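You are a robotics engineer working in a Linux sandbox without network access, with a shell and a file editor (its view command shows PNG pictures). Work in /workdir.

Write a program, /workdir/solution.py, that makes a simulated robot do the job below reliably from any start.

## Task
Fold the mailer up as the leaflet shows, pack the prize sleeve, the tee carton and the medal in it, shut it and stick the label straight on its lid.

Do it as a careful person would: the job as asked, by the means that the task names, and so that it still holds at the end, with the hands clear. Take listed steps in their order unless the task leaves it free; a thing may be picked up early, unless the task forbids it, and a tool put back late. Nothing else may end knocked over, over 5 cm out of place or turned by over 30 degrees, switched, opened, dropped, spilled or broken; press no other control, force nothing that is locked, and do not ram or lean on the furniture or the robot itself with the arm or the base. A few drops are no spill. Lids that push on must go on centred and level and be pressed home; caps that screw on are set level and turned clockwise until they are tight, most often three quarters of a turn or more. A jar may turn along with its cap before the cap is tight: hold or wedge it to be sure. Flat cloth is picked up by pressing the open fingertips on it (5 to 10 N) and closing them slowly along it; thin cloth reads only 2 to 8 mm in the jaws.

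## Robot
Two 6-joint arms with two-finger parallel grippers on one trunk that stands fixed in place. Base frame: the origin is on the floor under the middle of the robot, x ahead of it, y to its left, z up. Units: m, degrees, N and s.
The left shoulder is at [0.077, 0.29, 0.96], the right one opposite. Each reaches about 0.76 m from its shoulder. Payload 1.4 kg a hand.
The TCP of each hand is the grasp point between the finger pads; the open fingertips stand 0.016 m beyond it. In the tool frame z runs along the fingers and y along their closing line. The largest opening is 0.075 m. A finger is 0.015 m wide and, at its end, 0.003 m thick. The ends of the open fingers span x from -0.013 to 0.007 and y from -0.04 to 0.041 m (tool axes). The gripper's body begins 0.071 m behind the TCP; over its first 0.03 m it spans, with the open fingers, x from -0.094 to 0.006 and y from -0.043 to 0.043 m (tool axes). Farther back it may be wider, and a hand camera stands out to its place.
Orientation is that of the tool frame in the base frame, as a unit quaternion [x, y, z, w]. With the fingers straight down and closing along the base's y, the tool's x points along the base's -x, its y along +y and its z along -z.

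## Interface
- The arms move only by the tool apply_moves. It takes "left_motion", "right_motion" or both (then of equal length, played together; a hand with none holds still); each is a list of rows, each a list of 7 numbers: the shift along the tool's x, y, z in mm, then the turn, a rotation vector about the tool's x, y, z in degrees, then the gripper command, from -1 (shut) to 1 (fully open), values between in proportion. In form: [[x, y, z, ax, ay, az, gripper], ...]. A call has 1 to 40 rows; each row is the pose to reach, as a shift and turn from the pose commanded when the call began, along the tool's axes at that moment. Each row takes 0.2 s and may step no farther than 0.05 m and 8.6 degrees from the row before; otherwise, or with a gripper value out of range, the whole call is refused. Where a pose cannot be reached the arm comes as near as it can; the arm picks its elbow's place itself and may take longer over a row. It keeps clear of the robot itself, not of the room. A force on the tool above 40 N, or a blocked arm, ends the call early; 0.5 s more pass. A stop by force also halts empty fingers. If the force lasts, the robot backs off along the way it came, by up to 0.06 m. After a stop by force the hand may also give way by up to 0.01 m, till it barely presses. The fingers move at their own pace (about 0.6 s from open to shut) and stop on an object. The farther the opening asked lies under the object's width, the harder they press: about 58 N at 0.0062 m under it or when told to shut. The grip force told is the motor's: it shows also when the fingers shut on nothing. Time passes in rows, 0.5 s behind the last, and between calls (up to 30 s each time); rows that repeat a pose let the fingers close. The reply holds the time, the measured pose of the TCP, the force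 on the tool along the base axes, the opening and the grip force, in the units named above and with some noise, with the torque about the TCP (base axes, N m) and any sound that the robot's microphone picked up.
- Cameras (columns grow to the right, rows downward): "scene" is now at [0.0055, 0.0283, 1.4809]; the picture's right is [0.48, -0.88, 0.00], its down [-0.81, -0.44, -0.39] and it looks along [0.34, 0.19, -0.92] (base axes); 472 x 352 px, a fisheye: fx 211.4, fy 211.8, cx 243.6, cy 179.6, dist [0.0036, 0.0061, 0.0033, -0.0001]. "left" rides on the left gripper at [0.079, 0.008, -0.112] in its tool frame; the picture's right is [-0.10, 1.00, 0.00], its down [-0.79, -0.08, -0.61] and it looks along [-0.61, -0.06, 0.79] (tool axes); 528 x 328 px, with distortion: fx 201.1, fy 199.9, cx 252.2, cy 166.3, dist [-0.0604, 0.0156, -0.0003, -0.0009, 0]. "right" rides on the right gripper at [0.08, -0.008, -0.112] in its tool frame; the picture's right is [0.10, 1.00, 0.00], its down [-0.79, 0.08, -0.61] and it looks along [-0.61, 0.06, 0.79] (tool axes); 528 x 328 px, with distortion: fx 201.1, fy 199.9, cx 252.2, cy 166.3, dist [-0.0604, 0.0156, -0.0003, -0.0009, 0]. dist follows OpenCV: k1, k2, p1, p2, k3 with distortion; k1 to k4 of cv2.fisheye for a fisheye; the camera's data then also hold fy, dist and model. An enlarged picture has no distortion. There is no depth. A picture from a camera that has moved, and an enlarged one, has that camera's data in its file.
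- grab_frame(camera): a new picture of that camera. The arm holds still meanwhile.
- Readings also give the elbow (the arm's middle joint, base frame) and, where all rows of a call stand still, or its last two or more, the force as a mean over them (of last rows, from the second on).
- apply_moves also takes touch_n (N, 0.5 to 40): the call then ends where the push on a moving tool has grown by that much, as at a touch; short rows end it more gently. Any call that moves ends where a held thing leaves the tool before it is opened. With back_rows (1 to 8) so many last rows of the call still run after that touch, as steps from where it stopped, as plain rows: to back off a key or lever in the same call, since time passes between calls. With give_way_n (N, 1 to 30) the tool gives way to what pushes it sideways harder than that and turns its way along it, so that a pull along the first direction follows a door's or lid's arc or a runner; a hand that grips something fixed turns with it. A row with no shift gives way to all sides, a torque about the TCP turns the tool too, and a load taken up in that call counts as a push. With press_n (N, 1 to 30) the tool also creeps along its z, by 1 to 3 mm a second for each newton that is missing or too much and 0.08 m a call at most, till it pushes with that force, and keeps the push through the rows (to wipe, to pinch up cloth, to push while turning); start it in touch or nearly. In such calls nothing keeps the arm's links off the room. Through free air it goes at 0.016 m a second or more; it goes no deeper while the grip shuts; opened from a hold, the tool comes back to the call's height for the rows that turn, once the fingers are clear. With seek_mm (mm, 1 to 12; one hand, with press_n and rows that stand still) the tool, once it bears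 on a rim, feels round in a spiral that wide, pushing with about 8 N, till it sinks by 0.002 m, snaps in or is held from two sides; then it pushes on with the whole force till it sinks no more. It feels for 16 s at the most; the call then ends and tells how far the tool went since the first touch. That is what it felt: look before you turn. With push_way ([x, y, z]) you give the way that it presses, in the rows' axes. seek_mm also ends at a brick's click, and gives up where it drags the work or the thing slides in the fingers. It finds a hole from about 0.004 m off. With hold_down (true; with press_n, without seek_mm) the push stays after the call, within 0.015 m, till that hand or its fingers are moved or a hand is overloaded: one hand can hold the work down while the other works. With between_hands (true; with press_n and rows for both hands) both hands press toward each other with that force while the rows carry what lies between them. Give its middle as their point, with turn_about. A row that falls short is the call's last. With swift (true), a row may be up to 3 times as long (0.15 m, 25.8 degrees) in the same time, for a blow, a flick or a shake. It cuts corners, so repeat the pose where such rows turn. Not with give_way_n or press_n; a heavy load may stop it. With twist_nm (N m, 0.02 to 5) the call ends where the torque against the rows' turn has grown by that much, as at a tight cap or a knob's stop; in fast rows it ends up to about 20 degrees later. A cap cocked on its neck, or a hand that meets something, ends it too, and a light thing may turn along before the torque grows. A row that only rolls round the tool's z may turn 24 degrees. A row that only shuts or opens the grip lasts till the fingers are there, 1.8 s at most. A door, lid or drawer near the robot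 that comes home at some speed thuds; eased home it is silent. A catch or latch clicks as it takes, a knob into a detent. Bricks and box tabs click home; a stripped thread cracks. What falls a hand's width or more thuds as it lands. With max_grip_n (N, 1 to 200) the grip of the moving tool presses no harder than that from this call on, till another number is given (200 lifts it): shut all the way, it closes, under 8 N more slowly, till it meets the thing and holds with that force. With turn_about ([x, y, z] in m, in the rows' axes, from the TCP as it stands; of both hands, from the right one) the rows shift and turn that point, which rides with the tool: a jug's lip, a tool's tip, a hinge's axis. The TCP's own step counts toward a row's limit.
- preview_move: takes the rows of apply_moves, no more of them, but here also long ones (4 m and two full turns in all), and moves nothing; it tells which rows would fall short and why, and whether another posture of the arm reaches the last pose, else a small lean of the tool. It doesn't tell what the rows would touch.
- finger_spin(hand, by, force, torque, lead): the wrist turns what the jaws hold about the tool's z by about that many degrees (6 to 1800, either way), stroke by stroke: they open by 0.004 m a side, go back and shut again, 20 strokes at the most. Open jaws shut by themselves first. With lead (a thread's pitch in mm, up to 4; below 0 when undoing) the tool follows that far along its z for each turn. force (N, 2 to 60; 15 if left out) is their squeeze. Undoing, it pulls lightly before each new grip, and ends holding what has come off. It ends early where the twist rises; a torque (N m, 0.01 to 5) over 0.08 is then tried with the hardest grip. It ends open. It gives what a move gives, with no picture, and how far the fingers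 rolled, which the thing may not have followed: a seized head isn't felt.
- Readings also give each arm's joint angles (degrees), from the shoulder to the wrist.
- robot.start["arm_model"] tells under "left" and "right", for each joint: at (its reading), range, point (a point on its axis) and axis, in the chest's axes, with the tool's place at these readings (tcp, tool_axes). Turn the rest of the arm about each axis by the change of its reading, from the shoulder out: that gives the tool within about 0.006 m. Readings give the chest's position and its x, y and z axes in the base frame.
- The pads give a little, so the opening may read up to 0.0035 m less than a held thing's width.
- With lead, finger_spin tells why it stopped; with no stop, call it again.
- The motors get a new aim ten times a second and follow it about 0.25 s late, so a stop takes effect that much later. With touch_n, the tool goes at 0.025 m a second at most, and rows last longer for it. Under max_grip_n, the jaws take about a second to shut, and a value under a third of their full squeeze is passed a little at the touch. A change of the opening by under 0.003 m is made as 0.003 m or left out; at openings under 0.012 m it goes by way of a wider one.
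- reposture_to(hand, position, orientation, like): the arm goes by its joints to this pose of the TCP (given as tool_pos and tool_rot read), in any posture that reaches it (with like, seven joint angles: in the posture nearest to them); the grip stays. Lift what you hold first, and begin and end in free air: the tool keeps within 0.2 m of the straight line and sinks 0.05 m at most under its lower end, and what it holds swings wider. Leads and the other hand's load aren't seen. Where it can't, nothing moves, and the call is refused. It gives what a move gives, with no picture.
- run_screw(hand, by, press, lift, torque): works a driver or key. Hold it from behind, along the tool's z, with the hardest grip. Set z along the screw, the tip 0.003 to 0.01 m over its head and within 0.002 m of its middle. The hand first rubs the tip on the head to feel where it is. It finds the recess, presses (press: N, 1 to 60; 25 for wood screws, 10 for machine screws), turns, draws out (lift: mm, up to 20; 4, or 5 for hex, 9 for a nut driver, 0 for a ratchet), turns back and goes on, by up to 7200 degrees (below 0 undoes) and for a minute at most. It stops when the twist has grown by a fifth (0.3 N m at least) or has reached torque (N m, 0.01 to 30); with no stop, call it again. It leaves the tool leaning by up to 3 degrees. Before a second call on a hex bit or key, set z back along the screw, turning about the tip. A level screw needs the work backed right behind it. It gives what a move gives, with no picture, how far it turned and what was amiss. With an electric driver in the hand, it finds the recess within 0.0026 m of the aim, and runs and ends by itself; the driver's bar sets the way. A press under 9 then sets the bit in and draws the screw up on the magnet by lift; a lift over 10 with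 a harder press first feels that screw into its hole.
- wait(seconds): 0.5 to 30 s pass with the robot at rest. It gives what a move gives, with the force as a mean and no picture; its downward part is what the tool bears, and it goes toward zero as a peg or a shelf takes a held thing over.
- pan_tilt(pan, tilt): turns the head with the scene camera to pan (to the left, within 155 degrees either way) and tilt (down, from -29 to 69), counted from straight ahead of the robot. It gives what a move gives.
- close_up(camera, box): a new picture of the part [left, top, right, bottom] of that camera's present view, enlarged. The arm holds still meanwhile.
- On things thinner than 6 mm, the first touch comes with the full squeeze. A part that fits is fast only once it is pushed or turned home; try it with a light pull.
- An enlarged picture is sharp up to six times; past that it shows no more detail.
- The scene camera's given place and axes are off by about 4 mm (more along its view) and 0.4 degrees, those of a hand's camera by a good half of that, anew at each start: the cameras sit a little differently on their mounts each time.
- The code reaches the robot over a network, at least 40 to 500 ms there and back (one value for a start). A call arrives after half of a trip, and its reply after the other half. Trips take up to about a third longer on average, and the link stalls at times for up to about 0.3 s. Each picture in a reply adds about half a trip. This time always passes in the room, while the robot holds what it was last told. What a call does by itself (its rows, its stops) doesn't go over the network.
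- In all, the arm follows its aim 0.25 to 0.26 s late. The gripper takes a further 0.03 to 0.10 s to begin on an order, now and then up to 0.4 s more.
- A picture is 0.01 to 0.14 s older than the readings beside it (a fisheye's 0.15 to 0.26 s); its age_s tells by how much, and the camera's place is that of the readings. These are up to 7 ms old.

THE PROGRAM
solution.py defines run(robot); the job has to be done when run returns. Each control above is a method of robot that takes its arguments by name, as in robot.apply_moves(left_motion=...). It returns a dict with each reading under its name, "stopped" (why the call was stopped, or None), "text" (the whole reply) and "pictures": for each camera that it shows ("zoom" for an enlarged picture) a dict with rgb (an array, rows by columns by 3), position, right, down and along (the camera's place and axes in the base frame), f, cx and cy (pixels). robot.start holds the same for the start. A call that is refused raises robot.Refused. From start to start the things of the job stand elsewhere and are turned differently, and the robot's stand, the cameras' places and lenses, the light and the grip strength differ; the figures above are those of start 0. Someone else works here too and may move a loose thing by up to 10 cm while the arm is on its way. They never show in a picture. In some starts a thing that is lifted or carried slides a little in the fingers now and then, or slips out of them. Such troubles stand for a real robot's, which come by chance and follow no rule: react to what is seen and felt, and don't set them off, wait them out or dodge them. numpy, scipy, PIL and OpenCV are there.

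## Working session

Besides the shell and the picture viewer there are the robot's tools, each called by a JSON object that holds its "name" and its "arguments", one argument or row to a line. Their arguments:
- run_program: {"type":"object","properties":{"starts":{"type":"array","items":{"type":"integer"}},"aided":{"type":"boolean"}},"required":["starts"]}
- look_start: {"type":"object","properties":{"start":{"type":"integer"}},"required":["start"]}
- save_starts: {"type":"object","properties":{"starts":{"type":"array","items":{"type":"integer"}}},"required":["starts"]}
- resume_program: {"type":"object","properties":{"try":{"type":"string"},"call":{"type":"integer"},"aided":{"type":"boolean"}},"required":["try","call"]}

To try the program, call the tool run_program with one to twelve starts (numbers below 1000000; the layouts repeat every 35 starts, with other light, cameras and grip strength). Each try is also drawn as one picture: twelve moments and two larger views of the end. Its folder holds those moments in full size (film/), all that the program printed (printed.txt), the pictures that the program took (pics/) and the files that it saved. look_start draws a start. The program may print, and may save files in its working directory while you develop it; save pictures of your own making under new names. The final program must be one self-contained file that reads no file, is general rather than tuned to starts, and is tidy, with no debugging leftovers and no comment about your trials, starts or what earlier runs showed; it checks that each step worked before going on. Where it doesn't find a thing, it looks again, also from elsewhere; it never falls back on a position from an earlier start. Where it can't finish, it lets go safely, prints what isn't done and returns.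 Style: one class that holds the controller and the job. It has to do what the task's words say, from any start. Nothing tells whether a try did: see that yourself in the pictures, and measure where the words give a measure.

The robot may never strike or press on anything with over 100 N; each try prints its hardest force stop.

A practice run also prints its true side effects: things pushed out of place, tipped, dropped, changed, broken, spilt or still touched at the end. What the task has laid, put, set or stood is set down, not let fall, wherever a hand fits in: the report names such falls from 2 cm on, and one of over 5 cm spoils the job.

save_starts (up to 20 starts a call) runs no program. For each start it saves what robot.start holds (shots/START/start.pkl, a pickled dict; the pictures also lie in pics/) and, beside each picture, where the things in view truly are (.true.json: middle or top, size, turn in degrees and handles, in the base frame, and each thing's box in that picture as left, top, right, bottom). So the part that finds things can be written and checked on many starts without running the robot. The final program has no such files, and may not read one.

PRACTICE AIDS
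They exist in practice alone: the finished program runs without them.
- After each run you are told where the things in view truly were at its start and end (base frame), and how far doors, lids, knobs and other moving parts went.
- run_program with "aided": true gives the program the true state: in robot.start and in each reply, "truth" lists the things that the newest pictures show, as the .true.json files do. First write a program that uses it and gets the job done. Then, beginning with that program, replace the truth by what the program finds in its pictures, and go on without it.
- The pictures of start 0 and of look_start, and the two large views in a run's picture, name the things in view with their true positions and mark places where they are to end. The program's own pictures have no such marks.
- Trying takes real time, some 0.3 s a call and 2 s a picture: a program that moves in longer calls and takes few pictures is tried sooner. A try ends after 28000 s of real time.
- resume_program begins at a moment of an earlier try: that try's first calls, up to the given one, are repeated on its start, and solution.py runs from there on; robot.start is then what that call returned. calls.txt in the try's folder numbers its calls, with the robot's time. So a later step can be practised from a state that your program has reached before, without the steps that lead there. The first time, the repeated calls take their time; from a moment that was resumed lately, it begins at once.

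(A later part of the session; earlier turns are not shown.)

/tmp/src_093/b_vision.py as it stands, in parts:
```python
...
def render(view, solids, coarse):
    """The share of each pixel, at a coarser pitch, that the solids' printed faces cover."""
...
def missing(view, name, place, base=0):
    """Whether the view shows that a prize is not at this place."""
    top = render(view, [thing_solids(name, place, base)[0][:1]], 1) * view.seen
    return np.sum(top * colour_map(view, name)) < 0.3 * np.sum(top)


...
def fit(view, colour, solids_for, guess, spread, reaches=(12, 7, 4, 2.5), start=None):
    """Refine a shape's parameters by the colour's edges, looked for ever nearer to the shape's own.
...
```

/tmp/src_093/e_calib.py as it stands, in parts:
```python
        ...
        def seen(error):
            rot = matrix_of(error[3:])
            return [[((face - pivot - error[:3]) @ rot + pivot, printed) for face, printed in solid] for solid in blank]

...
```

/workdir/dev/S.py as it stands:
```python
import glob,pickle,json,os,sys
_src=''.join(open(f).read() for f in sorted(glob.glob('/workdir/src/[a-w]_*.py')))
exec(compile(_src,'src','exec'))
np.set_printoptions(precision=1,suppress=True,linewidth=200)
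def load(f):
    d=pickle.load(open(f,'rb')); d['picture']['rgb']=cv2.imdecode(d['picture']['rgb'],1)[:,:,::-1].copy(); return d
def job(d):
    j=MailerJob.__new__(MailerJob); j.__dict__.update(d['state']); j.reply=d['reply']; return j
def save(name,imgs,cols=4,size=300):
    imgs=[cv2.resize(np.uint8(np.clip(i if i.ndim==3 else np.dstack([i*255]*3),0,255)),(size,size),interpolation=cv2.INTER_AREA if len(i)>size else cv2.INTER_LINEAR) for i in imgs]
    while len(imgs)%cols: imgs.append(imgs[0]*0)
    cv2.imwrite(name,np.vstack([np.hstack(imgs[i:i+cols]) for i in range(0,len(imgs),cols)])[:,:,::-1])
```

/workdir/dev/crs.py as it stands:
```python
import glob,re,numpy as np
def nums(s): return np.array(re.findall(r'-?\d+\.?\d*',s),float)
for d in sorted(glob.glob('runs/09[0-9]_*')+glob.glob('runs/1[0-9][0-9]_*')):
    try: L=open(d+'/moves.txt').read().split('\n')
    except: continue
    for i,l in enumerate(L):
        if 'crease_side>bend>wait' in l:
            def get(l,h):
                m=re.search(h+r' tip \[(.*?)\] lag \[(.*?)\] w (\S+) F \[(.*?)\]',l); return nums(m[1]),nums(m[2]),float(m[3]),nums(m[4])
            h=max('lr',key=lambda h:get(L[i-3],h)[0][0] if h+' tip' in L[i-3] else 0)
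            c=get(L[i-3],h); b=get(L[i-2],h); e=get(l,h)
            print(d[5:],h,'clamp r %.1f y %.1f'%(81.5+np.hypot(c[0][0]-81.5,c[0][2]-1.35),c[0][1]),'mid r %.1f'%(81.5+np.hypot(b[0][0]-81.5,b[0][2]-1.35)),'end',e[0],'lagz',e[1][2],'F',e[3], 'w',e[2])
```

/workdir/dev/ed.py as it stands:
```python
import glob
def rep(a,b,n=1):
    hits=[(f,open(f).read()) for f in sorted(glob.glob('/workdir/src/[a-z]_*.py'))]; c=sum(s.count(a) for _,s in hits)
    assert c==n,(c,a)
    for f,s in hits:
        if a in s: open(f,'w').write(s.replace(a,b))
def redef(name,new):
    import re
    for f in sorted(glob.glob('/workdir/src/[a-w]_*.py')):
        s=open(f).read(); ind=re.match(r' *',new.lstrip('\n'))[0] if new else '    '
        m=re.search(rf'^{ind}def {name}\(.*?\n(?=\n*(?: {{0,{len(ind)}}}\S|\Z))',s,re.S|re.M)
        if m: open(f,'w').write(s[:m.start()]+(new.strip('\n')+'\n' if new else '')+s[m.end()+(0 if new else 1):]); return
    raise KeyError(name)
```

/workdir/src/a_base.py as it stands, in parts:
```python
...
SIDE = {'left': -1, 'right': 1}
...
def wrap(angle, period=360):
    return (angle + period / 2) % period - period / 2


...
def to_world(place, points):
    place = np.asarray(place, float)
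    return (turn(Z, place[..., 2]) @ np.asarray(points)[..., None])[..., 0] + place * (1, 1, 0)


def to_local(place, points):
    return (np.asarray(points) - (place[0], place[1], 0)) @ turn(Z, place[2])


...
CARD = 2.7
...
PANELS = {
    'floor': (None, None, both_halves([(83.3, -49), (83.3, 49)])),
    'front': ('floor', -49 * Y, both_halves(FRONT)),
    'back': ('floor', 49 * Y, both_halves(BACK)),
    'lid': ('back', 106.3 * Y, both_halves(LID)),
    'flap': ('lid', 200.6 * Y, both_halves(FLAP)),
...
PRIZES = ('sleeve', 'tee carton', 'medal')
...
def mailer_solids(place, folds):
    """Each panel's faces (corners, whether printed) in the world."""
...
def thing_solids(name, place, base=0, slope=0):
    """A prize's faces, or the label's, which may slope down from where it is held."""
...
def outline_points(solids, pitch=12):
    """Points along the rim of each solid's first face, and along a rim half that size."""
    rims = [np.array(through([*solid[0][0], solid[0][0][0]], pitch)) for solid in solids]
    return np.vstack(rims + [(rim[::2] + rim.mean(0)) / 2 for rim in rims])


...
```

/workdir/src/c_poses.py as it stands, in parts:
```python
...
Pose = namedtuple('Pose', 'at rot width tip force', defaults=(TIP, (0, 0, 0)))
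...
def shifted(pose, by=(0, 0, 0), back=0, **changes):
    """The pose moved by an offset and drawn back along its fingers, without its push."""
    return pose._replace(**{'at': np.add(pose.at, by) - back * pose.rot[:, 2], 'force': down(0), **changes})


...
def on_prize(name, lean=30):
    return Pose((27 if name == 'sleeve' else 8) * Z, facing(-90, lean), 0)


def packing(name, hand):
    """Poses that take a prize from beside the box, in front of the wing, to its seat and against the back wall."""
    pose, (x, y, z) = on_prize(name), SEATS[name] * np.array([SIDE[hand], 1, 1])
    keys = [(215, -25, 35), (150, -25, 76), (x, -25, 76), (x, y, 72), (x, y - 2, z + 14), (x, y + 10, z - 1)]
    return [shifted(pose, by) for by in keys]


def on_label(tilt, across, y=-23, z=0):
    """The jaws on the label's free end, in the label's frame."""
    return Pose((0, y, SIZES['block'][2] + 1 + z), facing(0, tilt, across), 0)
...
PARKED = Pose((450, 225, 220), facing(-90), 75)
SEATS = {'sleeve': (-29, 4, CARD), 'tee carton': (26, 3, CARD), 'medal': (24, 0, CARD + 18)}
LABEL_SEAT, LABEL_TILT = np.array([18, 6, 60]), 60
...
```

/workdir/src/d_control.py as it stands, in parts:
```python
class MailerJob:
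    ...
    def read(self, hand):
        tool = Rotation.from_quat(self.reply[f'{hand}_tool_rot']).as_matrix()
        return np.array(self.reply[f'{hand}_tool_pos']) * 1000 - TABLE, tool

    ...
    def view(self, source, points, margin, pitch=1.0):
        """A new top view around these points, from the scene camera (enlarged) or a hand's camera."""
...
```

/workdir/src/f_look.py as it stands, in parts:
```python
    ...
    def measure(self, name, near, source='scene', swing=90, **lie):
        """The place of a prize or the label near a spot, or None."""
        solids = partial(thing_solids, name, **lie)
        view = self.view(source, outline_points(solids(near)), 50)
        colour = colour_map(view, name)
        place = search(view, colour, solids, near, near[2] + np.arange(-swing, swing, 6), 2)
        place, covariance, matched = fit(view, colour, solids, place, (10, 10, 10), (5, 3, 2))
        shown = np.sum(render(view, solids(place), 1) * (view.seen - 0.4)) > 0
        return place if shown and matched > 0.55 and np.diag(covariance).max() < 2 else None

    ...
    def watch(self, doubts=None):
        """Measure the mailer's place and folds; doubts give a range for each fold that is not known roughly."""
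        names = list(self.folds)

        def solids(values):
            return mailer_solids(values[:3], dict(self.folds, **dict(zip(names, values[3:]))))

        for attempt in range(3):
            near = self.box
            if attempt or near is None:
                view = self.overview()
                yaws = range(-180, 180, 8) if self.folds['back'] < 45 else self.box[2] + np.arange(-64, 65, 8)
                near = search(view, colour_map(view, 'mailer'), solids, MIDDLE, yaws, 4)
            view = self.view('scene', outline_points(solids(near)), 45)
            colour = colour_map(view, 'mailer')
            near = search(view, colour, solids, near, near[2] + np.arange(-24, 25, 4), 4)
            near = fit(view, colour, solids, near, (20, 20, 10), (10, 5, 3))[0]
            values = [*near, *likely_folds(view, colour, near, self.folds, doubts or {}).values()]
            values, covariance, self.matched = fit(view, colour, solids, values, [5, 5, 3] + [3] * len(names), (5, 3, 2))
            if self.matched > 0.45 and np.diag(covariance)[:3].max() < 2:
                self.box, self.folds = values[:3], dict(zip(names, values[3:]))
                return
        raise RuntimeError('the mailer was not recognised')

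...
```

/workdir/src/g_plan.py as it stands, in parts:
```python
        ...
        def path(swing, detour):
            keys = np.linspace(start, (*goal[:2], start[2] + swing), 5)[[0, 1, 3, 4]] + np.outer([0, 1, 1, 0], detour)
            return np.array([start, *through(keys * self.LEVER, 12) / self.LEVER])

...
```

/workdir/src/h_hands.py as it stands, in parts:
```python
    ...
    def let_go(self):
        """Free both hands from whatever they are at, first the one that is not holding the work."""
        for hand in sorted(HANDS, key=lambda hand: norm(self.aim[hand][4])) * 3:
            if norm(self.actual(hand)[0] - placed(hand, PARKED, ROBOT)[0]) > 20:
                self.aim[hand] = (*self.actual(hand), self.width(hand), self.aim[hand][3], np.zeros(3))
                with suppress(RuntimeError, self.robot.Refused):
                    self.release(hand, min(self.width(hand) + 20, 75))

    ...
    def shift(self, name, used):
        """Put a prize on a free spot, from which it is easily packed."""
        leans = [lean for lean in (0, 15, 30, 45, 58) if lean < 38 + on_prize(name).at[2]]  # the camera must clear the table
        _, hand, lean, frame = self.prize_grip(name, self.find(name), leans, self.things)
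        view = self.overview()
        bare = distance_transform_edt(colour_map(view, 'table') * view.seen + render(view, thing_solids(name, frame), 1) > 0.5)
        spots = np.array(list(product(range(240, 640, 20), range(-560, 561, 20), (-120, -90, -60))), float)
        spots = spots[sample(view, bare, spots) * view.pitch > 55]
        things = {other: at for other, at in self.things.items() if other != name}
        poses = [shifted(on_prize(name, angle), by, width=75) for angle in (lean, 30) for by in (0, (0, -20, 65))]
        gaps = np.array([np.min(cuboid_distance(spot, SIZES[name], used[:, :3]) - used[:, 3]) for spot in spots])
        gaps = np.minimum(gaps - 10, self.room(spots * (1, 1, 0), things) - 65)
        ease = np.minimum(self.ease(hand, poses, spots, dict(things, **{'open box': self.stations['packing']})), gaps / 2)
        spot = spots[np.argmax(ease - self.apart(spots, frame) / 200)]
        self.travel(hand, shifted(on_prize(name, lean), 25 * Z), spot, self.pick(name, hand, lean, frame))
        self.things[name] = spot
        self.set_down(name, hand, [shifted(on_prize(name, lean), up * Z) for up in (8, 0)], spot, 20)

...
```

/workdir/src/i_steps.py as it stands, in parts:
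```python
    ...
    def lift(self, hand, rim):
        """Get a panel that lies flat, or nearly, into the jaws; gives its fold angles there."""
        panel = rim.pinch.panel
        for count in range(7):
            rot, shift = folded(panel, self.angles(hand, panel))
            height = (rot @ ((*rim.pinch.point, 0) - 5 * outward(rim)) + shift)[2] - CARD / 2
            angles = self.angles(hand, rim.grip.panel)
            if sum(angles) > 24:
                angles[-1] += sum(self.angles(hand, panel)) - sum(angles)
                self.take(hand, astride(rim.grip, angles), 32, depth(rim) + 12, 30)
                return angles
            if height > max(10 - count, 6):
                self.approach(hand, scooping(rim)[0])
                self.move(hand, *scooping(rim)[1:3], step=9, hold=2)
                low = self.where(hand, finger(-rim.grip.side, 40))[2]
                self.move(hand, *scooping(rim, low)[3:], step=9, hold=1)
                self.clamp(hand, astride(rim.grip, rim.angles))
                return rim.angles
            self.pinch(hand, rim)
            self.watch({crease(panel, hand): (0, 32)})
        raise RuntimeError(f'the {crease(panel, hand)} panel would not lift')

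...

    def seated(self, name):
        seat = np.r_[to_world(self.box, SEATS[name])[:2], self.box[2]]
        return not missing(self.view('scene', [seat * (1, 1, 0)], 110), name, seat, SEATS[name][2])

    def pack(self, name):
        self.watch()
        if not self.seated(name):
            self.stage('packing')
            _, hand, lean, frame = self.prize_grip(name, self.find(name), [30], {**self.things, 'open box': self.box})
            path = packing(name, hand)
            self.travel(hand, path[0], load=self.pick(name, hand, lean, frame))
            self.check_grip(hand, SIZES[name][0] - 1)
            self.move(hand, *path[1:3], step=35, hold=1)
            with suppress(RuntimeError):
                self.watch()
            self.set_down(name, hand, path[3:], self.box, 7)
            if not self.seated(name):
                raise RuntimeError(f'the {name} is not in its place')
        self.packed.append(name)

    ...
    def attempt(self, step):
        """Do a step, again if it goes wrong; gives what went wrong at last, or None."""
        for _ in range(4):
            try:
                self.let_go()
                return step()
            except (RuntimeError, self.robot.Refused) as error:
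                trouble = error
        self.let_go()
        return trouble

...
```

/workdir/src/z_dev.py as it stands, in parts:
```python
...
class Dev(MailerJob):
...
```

```bash
cd /workdir && W=170 dev/lg 106_start87 333 368 | cut -c1-170; awk '$1>=334 && $1<=348' runs/106_start87/moves.txt | sed 's/ l tip.* r tip/ r/; s/fold_side>crease_side>//' | cut -c1-130; echo;  W=170 dev/lg 106_start145 275 325 | cut -c1-170; awk '$1>=266 && $1<=325' runs/106_start145/moves.txt | grep -E "roll_side>move|latch_side>clamp|regrip" | sed 's/fold_side>//' | cut -c1-190; python3 dev/crs.py | grep ^106 | cut -c1-120
```

```text
334 watch [ 393.9 -101.8 -92.4] m0.90 err [ 0.9 -1.8 -0.4] F=92 B=91 Lo=87 Lt=83 Li=105 Ri=5(0) Lfe=87 Rfe=80 Lbe=82 Rbe=78
334 == STEP 9 folding the right side wall
339 grip side>take>clamp left 2.2
340 grip side>carry left 2.2
342 watch [391.6 -99.9 -90.6] m0.86 err [ 1.6 -2.9 -1.6] tilt 3 F=87(90) B=91 Lo=87 Lt=83 Li=105 Ri=5 Lfe=87 Rfe=82 Lbe=82 Rbe=79
347 grip side>crease_side>lift>clamp right 0.0
352 watch [389. -98.9 -89.8] m0.89 err [ 1. -1.9 -0.8] F=91 B=90 Lo=86 Lt=83 Li=105 Ri=5(-0) Lfe=87 Rfe=80 Lbe=82 Rbe=78
352 FAILED folding the right side wall : the right hand holds 0.0 mm instead of 2.7 mm
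352 == STEP 9 folding the right side wall
357 grip side>take>clamp left 2.6
358 grip side>carry left 2.6
360 watch [ 388.9 -100.7 -90.5] m0.88 err [ 0.9 -2.7 -0.5] tilt 3 F=88 B=90 Lo=86(90) Lt=83 Li=105 Ri=4 Lfe=87 Rfe=81 Lbe=82 Rbe=79
336 fold_side>take>approach>travel l tip [ 56.2 -55.5 113.9] lag [-4.6 -3.3  5.6] w 40.3 F [ 0.  0. -1.]
338 fold_side>take>move l tip [ 39.4 -54.3  41. ] lag [-4.1 -1.4  3.6] w 40.3 F [-2.  0. -0.]
339 fold_side>take>clamp>move l tip [ 38.2 -52.5  41.4] lag [-2.5 -2.6  4. ] w 2.2 F [0. 0. 0.]
340 fold_side>carry l tip [ 39.  -57.3  41.3] lag [-1.5 -1.3  3.9] w 2.2 F [ 0. -0.  2.]
341 fold_side>move l tip [ 42.3 -51.2  39. ] lag [-1.1  1.2  1.8] w 2.2 F [ 1.  1. 13.]
343 lift>approach>travel r [208.3 -24.9  63.4] lag [0.1 0.5 2.7] w 39.6 F [ 0. -0. -0.]
345 lift>move r [200.1 -27.5  17.3] lag [-2.4 -1.5 -1.9] w 39.2 F [-1. -2.  3.]
346 lift>move r [131.2 -25.6  30.9] lag [-0.5 -0.2  0.9] w 39.6 F [-0. -0.  1.]
347 lift>clamp>move r [130.6 -24.8  30. ] lag [0.3 0.5 0.1] w 0.0 F [ 0. -1.  1.]
348 let_go>release>draw_off r [153.7 -38.5  98.3] lag [0.7 0.3 1.9] w 20.0 F [-1.  1. -1.]

275 watch [406. 21.2 -90. ] m0.96 err [1. 0.2 0. ] F=87 B=76 Lo=31 Lt=53 Li=10 Lfe=87 Rfe=88 Lbe=83 Rbe=81
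279 grip side>take>clamp right 2.1
281 watch [406.2 21.1 -90.1] m0.92 err [ 1.2 0.1 -0.1] F=88 B=89 Lo=31 Lt=52 Li=9 Lfe=87 Rfe=88 Lbe=84 Rbe=81
288 grip side>latch_side>clamp left 15.4
293 watch [401.2 16.6 -91.7] m0.80 err [ 1.2 -0.4 0.3] F=89 B=82 T=7 Lo=50 Lt=68(57) Li=40(49) Lfe=86 Rfe=83 Lbe=83 Rbe=80 Rw=-4
293 FAILED folding the left side wall : the left hand holds 15.4 mm instead of 10 mm
293 == STEP 8 folding the left side wall
299 watch [401.2 17. -91.7] m0.95 err [ 1.2 -0. 0.3] F=89 B=81 Lo=51 Lt=69(57) Li=39(49) Lfe=86 Rfe=82 Lbe=83 Rbe=80
299 FAILED folding the left side wall : the mailer was moved
299 == STEP 8 folding the left side wall
304 grip side>take>clamp right 2.7
305 grip side>carry right 2.7
307 watch [403.1 21.5 -89.7] m0.93 err [0.1 0.5 0.3] F=88 B=80 Lo=51 Lt=68 Li=38 Lfe=87 Rfe=82 Lbe=84 Rbe=80
310 watch [403.9 21.1 -89.8] m0.94 err [0.9 0.1 0.2] F=88 B=80 Lo=51 Lt=69(57) Li=39(49) Lfe=87 Rfe=82 Lbe=84 Rbe=79
314 grip side>take>clamp right 2.0
316 watch [404.4 23.4 -90. ] m0.93 err [ 1.4 0.4 -0. ] F=88 B=89 Lo=50 Lt=69 Li=39 Lfe=88 Rfe=82 Lbe=84 Rbe=79
323 grip side>latch_side>clamp left 8.8
324 ! side>latch_side>move heard: click
267 crease_side>regrip>clamp>move l tip [123.  -22.6  46.2] lag [ 2.3 -1.8  2.5] w 2.2 F [ 0. -2. -2.] r tip [ 42.6 -52.2  35.3] lag [-1.2 -1.  -2. ] w 2.7 F [ 0. -0. 11.]
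284 roll_side>move l tip [99.2 -5.3 53.6] lag [-1.3  2.  -1.2] w 30.2 F [0. 0. 0.] r tip [83.1 17.1 30.5] lag [-3.9  0.9 -2.7] w 2.1 F [-0.  1. 11.]
285 roll_side>move l tip [69.2 -9.  42.4] lag [-4.7 -2.2 -1.1] w 36.1 F [ 1. -1.  0.] r tip [83.2 17.  30.4] lag [-4.   0.8 -2.8] w 2.1 F [1. 2. 9.]
286 roll_side>move l tip [66.3 -2.6 18.2] lag [ 1.2 -3.4  5.1] w 31.8 F [-2.  1.  1.] r tip [84.8 17.3 30.6] lag [-3.8 -0.7 -2.6] w 2.1 F [0. 1. 9.]
287 roll_side>move l tip [74.3 -0.6 18.2] lag [ 1.2 -6.2  4.2] w 21.0 F [ 1. -1.  1.] r tip [84.8 17.1 30.5] lag [-4.  -0.7 -2.7] w 2.1 F [2. 1. 9.]
288 latch_side>clamp>move l tip [74.7 -1.5 18.5] lag [ 0.4 -4.9  4.4] w 15.4 F [0. 0. 0.] r tip [84.9 17.2 30.4] lag [-3.9 -0.8 -2.8] w 2.1 F [1. 0. 8.]
319 roll_side>move l tip [96.9 -5.2 55.7] lag [-1.1 -0.1  0.8] w 30.5 F [-1.  0. -1.] r tip [84.7 18.5 32.8] lag [-2.7  2.4 -0.5] w 2.0 F [-0. -0. 11.]
320 roll_side>move l tip [ 70.  -12.6  39.3] lag [-8.2 -1.6 -4.1] w 35.0 F [0. 0. 1.] r tip [84.9 18.5 32.8] lag [-2.7  2.3 -0.5] w 2.0 F [-0.  1. 10.]
321 roll_side>move l tip [69.4 -7.6 14.7] lag [-3.5 -0.5  1.8] w 30.0 F [-0.  1.  2.] r tip [86.5 18.8 32.5] lag [-2.5  0.7 -0.8] w 2.0 F [-1.  1. 10.]
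322 roll_side>move l tip [78.7 -3.9 15.1] lag [-1.9 -2.1  1.2] w 15.5 F [-1.  1.  0.] r tip [86.6 18.7 32.4] lag [-2.6  0.6 -0.9] w 2.0 F [ 0. -0. 10.]
323 latch_side>clamp>move l tip [79.8 -5.5 15.6] lag [-3.3  0.   1.7] w 8.8 F [-0.  1. -0.] r tip [86.7 18.8 32.4] lag [-2.5  0.5 -0.9] w 2.0 F [ 1. -0.  9.]
```

```bash
cd /workdir && grep -n "^def fit" -A28 src/b_vision.py; grep -n "^def missing" -A10 src/b_vision.py; grep -n "^def likely_folds" -A22 src/b_vision.py; grep -h "regrip" runs/106_*/moves.txt | grep -vc clamp; for d in runs/106_*; do grep -A1 "regrip>clamp" $d/moves.txt | grep "crease_side>bend" | sed -E 's/.*(tip \[1[0-9][0-9][^]]*\]).*/\1/' | tr '\n' ' '; grep -c "regrip>move" $d/moves.txt; done
```

```text
130:def fit(view, colour, solids_for, guess, spread, reaches=(12, 7, 4, 2.5), start=None):
131-    """Refine a shape's parameters by the colour's edges, looked for ever nearer to the shape's own.
132-
133-    Gives the parameters, their covariance, and the share of the shape's edges in view that were found.
134-    """
135-    def corners(parameters):
136-        return shadow(view.eye, np.vstack([face for solid in solids_for(parameters) for face, printed in solid if printed]))
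137-
138-    guess, prior = np.array(guess, float), np.diag(np.r_[spread, 0.7] ** -2)  # the last is the edges' common inset
139-    values = guess.copy() if start is None else np.array(start, float)
140-    ends = np.cumsum([0] + [len(face) for solid in solids_for(values) for face, printed in solid if printed])
141-    following = np.concatenate([np.roll(np.arange(a, b), -1) for a, b in zip(ends, ends[1:])])
142-    for reach in reaches:
143-        now, shape = corners(values), render(view, solids_for(values), 1)
144-        sides = now[following] - now
145-        counts = np.minimum(norm(sides) // 4, 80).astype(int)
146-        edge = np.repeat(np.arange(len(now)), counts)
147-        along = np.concatenate([(np.arange(n) + 1) / (n + 1) for n in counts])[:, None]
148-        points, normals = now[edge] + sides[edge] * along, sides[edge, ::-1] * (1, -1) / norm(sides[edge])[:, None]
149-        shown = (sample(view, shape, points - normals * view.pitch) - sample(view, shape, points + normals * view.pitch) > 0.7) \
150-            & (sample(view, view.seen, points - 4 * normals) * sample(view, view.seen, points + 4 * normals) > 0.99)
151-        if shown.sum() < 12:
152-            return guess, np.linalg.inv(prior)[:-1, :-1], 0.0
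153-        edge, along, points, normals = edge[shown], along[shown], points[shown], normals[shown]
154-        blur = 0.4 + 0.4 * (norm(points - view.eye[:2]) ** 2 / view.eye[2] + view.eye[2]) / view.focal
155-        offsets = (reach + 3 * blur[:, None]) * np.linspace(-1, 1, 61)
156-
157-        def profile(shift):
158-            return sample(view, colour * view.seen, points[:, None] + (offsets + shift)[..., None] * normals[:, None])
92:def missing(view, name, place, base=0):
93-    """Whether the view shows that a prize is not at this place."""
94-    top = render(view, [thing_solids(name, place, base)[0][:1]], 1) * view.seen
95-    return np.sum(top * colour_map(view, name)) < 0.3 * np.sum(top)
96-
97-
98-def likely_folds(view, colour, place, expected, doubts):
99-    """The fold angles, those in doubt within their ranges, with which the mailer covers its colour best."""
100-    def best(trials, coarse):
101-        vote = shrink((2 * colour - 1) * view.seen, coarse) * (coarse * view.pitch) ** 2
102-        return max(trials, key=lambda trial: np.sum(vote * render(view, mailer_solids(place, trial), coarse))
98:def likely_folds(view, colour, place, expected, doubts):
99-    """The fold angles, those in doubt within their ranges, with which the mailer covers its colour best."""
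100-    def best(trials, coarse):
101-        vote = shrink((2 * colour - 1) * view.seen, coarse) * (coarse * view.pitch) ** 2
102-        return max(trials, key=lambda trial: np.sum(vote * render(view, mailer_solids(place, trial), coarse))
103-                   - sum(min(abs(trial[name] - expected[name]), 40) for name in doubts) * 2)
104-
105-    def angles(name, step):
106-        return [expected[name], *np.linspace(*doubts[name], int(np.ptp(doubts[name]) / step) + 2)]
107-
108-    folds = best([dict(expected, **dict(zip(doubts, trial))) for trial in product(*(angles(name, 24) for name in doubts))], 4)
109-    for name in doubts:
110-        folds = best([dict(folds, **{name: angle}) for angle in angles(name, 4)], 2)
111-    return folds
112-
113-
114-def search(view, colour, solids_at, near, yaws, coarse):
115-    """The place, among these yaws and all shifts in view, at which a shape covers its colour best."""
116-    vote = shrink((colour - 0.25) * view.seen, coarse)
117-    half, found = len(vote) // 2, []
118-    for yaw in yaws:
119-        score = cv2.matchTemplate(np.pad(vote, half), render(view, solids_at((*near[:2], yaw)), coarse), cv2.TM_CCORR)
120-        _, best, _, shift = cv2.minMaxLoc(score)
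9
tip [136.6 -25.9   6.7] tip [136.9 -25.4   8.3] 0
tip [136.7 -29.   14.5] tip [137.6 -24.3  14.2] 0
tip [138.  -23.2   7.3] tip [137.7 -27.6   7.2] 1
tip [137.1 -24.9   9.9] tip [138.  -27.   10.1] 1
tip [136.8 -23.2  16.1] tip [137.4 -22.7  16.3] 0
tip [137.3 -24.   13.2] tip [136.7 -25.8   8.8] 1
tip [136.7 -25.7  11.3] tip [136.4 -28.5  14.1] 3
tip [137.5 -27.6   6. ] tip [135.6 -24.8   7.5] 3
```

```bash
cd /workdir && cat > /tmp/e.py <<'E'
exec(open('/workdir/dev/ed.py').read())
rep("if height > max(10 - count, 6):", "if count and height > max(10 - count, 6):")
rep("Pose((27 if name == 'sleeve' else 8) * Z", "Pose((27 if name == 'sleeve' else 5) * Z")
rep("if lean < 38 + on_prize", "if lean < 41 + on_prize")
rep("""            values, covariance, self.matched = fit(view, colour, solids, values, [5, 5, 3] + [3] * len(names), (5, 3, 2))
""", """            for _ in range(3):
                guess = values
                values, covariance, self.matched = fit(view, colour, solids, guess, [5, 5, 3] + [3] * len(names), (5, 3, 2))
                if np.max(abs(values - guess)[3:]) < 6:
                    break
""")
redef('packing', '''
def packing(name, hand):
    """Poses that take a prize from beside the box, in front of the wing, to its seat."""
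    pose, (x, y, z) = on_prize(name), SEATS[name] * np.array([SIDE[hand], 1, 1])
    keys = [(x, -25, 76), (x, y, 72), (x, y, z + 8), (x, y, z - 1)]
    if name == 'sleeve':  # it must end against the back wall, which it meets in the middle so as not to turn the box
        keys = [(0, -25, 76), (0, y, 72), (0, y, z + 14), (0, y + 8, z + 10), (x, y + 9, z + 10), (x, y + 11, z - 1)]
    return [shifted(pose, by) for by in [(215, -25, 35), (150, -25, 76), *keys]]
''')
rep("SEATS = {'sleeve': (-29, 4, CARD), 'tee carton': (26, 3, CARD), 'medal': (24, 0, CARD + 18)}", "SEATS = {'sleeve': (-31, 4, CARD), 'tee carton': (26, 5, CARD), 'medal': (24, 3, CARD + 18)}")
rep("        for _ in range(4):\n            try:\n                self.let_go()", "        for _ in range(5):\n            try:\n                self.let_go()")
E
python3 /tmp/e.py; dev/mk tries=7 from=106_146:350:13; grep "STEP 10" runs/106_start146/log.txt runs/106_start108/log.txt
```

```text
runs/106_start146/log.txt:[353 818s] == STEP 10 packing the sleeve
runs/106_start108/log.txt:[400 980s] == STEP 10 packing the sleeveTraceback (most recent call last):
  File "/workdir/dev/mk", line 12, in <module>
    if int(f[-8:-4])!=c: st.update(pickle.load(open(f'{d}/p_{c:04d}.pkl','rb'))['state'])
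                                               ~~~~^^^^^^^^^^^^^^^^^^^^^^^^^^^
FileNotFoundError: [Errno 2] No such file or directory: '/workdir/runs/106_start146/p_0350.pkl'
```

```bash
cd /workdir && cat > /tmp/b3.py <<'E'
import sys; sys.path.insert(0,'/workdir/dev')
from S import *
for r in sorted(glob.glob('/workdir/runs/10[56]_*')+glob.glob('/workdir/runs/098_*')):
  for f in sorted(glob.glob(f'{r}/p_*.pkl')):
    d=pickle.load(open(f,'rb')); T=d['truth']
    if d['state'].get('index',0)==11 and d['stack'].startswith('pack>seated'):
        d=load(f); j=job(d); j.leaflet=None
        j.scene=d['picture']; j.call=lambda *a,**k:{'pictures':{'zoom':d['picture']}}
        seat=np.r_[to_world(j.box,SEATS['sleeve'])[:2],j.box[2]]
        m=j.measure('sleeve',seat,swing=18,base=CARD)
        b=np.r_[np.array(T['mailer']['centre'][:2])*1000,T['mailer']['yaw']]; n='prize sleeve'
        t=np.r_[to_local(b,np.array(T[n]['centre'])*1000)[:2],wrap(T[n]['yaw']-b[2],90)]
        print(r[-11:],t, None if m is None else np.r_[to_local(j.box,m)[:2],m[2]-j.box[2]]-t); break
E
python3 /tmp/b3.py
```

```text
098_start70 [-31.9   2.2   2. ] [-0.6 23.2  0.3]
098_start71 [-34.   -0.6   2. ] [ 0.3 -0.6 -0.3]
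098_start90 [-31.    2.5   1. ] [-2.2  0.1  0.9]
098_start91 [-33.    0.6   1. ] None
098_start92 [-35.1  -1.8   3. ] [-1.3 27.6 -0.4]
098_start98 [-34.1   0.2   2. ] None
05_start103 [-29.9   2.1   1. ] None
05_start105 [-30.9   3.2   1. ] [-1.4 23.4  0.5]
05_start108 [-31.   3.   0.] None
05_start115 [-33.6   3.5   1. ] [-0.9 -0.5  1.1]
05_start116 [-30.   2.   1.] None
05_start131 [-34.8   3.7   1. ] [ 0.3 -1.1 -0.8]
05_start133 [-32.1   1.9   3. ] [-2.4 21.3 -0.5]
06_start108 [-34.4   0.2   9. ] [-5.3 16.5 -0.2]
06_start140 [-31.9   3.1   3. ] None
06_start141 [-31.8   3.3   0. ] None
06_start142 [-31.1   2.9   3. ] [-0.5 -0.  -0.6]
06_start144 [-30.   4.   0.] None
06_start145 [-33.    1.6   2. ] [ 0.3 -1.4 -0.5]
06_start146 [-32.8   3.3   1. ] [-0.   0.  -0.7]
106_start87 [-32.6   3.6   0. ] [ 0.2 19.4 -0.1]
```

```bash
cd /workdir && sed -n '221,298p' src/a_base.py; sed -n '114,128p' src/b_vision.py
```

```text
def crease(panel, hand):
    """Name of a panel's fold angle on that hand's side."""
    return panel if panel in MIDDLE_PANELS else f'{hand} {panel}'


def panel_frame(panel, folds):
    """Rotation and shift that take a panel from the flat blank to where these fold angles put it."""
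    parent, hinge, _ = PANELS[panel]
    if parent is None:
        return np.eye(3), CARD / 2 * Z
    rot, shift = panel_frame(parent, folds)
    own = turn(np.array([hinge[1], -hinge[0], 0]) / norm(hinge), folds.get(panel, 0))
    return rot @ own, shift + rot @ (hinge - own @ hinge)


def chain(panel):
    """The panels that lead from the floor to this one."""
    return chain(PANELS[panel][0]) + [panel] if PANELS[panel][0] else []


def folded(panel, angles):
    """A panel's frame for the last fold angles of its chain; those before them lie flat."""
    return panel_frame(panel, dict(zip(chain(panel)[::-1], np.atleast_1d(angles)[::-1])))


def panel_faces(panel):
    """The two printed faces of a flat panel and the faces of its cut edges, all wound anticlockwise."""
    outline = np.insert(np.array(PANELS[panel][2], float), 2, 0, axis=1)
    hinges = [hinge for name, (parent, hinge, _) in PANELS.items() if parent and panel in (name, parent)]
    up = CARD / 2 * Z
    faces = [(outline + up, 1), (outline[::-1] - up, 1)]
    for a, b in zip(outline, np.roll(outline, -1, 0)):
        if not any(np.allclose(abs(np.array([a, b]) @ hinge), hinge @ hinge) for hinge in hinges):
            faces.append((np.array([a - up, b - up, b + up, a + up]), 0))
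    return faces


FACES = {panel: panel_faces(panel) for panel in PANELS}


def mailer_solids(place, folds):
    """Each panel's faces (corners, whether printed) in the world."""
    solids = []
    for hand in HANDS:
        own = {panel: folds.get(crease(panel, hand), 0) for panel in PANELS}
        axes = turn(Z, place[2]) * (SIDE[hand], 1, 1)
        for panel in PANELS:
            if hand == 'right' or panel not in MIDDLE_PANELS:
                rot, shift = panel_frame(panel, own)
                rot, shift = (axes @ rot).T, axes @ shift + (place[0], place[1], 0)
                solids.append([(face[::SIDE[hand]] @ rot + shift, printed) for face, printed in FACES[panel]])
    return solids


def thing_solids(name, place, base=0, slope=0):
    """A prize's faces, or the label's, which may slope down from where it is held."""
    if name == 'label':
        corners = (LABEL - LABEL_GRIP) @ turn(X, slope) + LABEL_GRIP + (base or SIZES['block'][2]) * Z
        return [[(to_world(place, corners), 1)]]
    width, length, height = SIZES[name]
    low = to_world(place, [(x * width / 2, y * length / 2, base) for x, y in both_halves([(1, -1), (1, 1)])])
    high = low + height * Z
    return [[(high, 1)] + [(np.array([low[i - 1], low[i], high[i], high[i - 1]]), 1) for i in range(4)]]


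def outline_points(solids, pitch=12):
    """Points along the rim of each solid's first face, and along a rim half that size."""
    rims = [np.array(through([*solid[0][0], solid[0][0][0]], pitch)) for solid in solids]
    return np.vstack(rims + [(rim[::2] + rim.mean(0)) / 2 for rim in rims])


def cuboid_distance(place, size, points):
    beyond = abs(to_local(place, points)) - (size[0] / 2, size[1] / 2, size[2])
    return norm(np.maximum(beyond, 0)) + np.minimum(beyond.max(-1), 0)


def search(view, colour, solids_at, near, yaws, coarse):
    """The place, among these yaws and all shifts in view, at which a shape covers its colour best."""
    vote = shrink((colour - 0.25) * view.seen, coarse)
    half, found = len(vote) // 2, []
    for yaw in yaws:
        score = cv2.matchTemplate(np.pad(vote, half), render(view, solids_at((*near[:2], yaw)), coarse), cv2.TM_CCORR)
        _, best, _, shift = cv2.minMaxLoc(score)
        found.append((best, *(near[:2] + (np.array(shift) - half) * coarse * view.pitch), yaw))
    return np.array(max(found)[1:])


def sample(view, image, points):
    pixels = np.float32((points[..., :2] - view.corner) / view.pitch - 0.5)
    return map_coordinates(image, [pixels[..., 1], pixels[..., 0]], order=1)
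```

```bash
cd /workdir && cat > /tmp/e.py <<'E'
exec(open('/workdir/dev/ed.py').read())
rep("def mailer_solids(place, folds):", "def mailer_solids(place, folds, panels=PANELS):")
rep("""        for panel in PANELS:
            if hand == 'right' or""", """        for panel in panels:
            if hand == 'right' or""")
rep("""        view = self.view(source, outline_points(solids(near)), 50)
""", """        view = self.view(source, outline_points(solids(near)), 50)
        if name in PRIZES:  # the front wall hides a part of what lies in the box
            view.seen[render(view, mailer_solids(self.box, self.folds, ['front']), 1) > 0] = 0
""")
E
python3 /tmp/e.py; python3 /tmp/b3.py
```

```text
098_start70 [-31.9   2.2   2. ] [ 0.4 -1.   0.5]
098_start71 [-34.   -0.6   2. ] [ 0.3 -0.6 -0.3]
098_start90 [-31.    2.5   1. ] [-2.2  0.1  0.8]
098_start91 [-33.    0.6   1. ] [ 0.5 -1.  -0.3]
098_start92 [-35.1  -1.8   3. ] [ 0.1 -0.9 -0.1]
098_start98 [-34.1   0.2   2. ] [-0.3 -0.  -0.2]
05_start103 [-29.9   2.1   1. ] [-0.4  0.4  0.4]
05_start105 [-30.9   3.2   1. ] [-0.8 -1.2  0.5]
05_start108 [-31.   3.   0.] [-2.3  1.7  1. ]
05_start115 [-33.6   3.5   1. ] [-0.9 -0.5  1.1]
05_start116 [-30.   2.   1.] [-0.4  0.1 -0.7]
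05_start131 [-34.8   3.7   1. ] [ 0.3 -1.1 -0.8]
05_start133 [-32.1   1.9   3. ] [-1.2  0.4 -0.4]
06_start108 [-34.4   0.2   9. ] [-1.8  1.6  0.4]
06_start140 [-31.9   3.1   3. ] [-0.1 -1.8 -0.6]
06_start141 [-31.8   3.3   0. ] [ 1.3 -1.9 -0.3]
06_start142 [-31.1   2.9   3. ] [-0.5 -0.  -0.6]
06_start144 [-30.   4.   0.] [-1.  -0.6 -0. ]
06_start145 [-33.    1.6   2. ] [ 0.3 -1.4 -0.5]
06_start146 [-32.8   3.3   1. ] [-0.   0.  -0.7]
106_start87 [-32.6   3.6   0. ] [ 0.3 -0.3 -0.1]
```

```bash
cd /workdir && cat > /tmp/e.py <<'E'
exec(open('/workdir/dev/ed.py').read())
redef('seated', '''
    def seated(self, name):
        """Whether a prize lies in its place; the tall sleeve must also leave room for the others and for the flap."""
        self.watch()
        seat = np.r_[to_world(self.box, SEATS[name])[:2], self.box[2]]
        if missing(self.view('scene', [seat * (1, 1, 0)], 110), name, seat, SEATS[name][2]):
            return False
        place = self.measure(name, seat, base=CARD) if name == 'sleeve' else None
        if place is None:
            return True
        corners = to_local(self.box, outline_points(thing_solids(name, place)))
        return corners[:, 0].max() < 2 and corners[:, 1].min() > -45
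''')
rep("""    def pack(self, name):
        self.watch()
""", """    def pack(self, name):
""")
E
python3 /tmp/e.py; cat > src/x6.py <<'E'
_seated = Dev.seated
def seated(self, name):
    r = _seated(self, name)
    if r and name == 'sleeve' and not hasattr(self, 'forced') and int(self.robot.start['left_tool_pos'][0] * 1e4) % 2:
        self.forced = True; return False
    return r
Dev.seated = seated
E
dev/mk tries=8 x=x6.py
```

```text
(no output)
```

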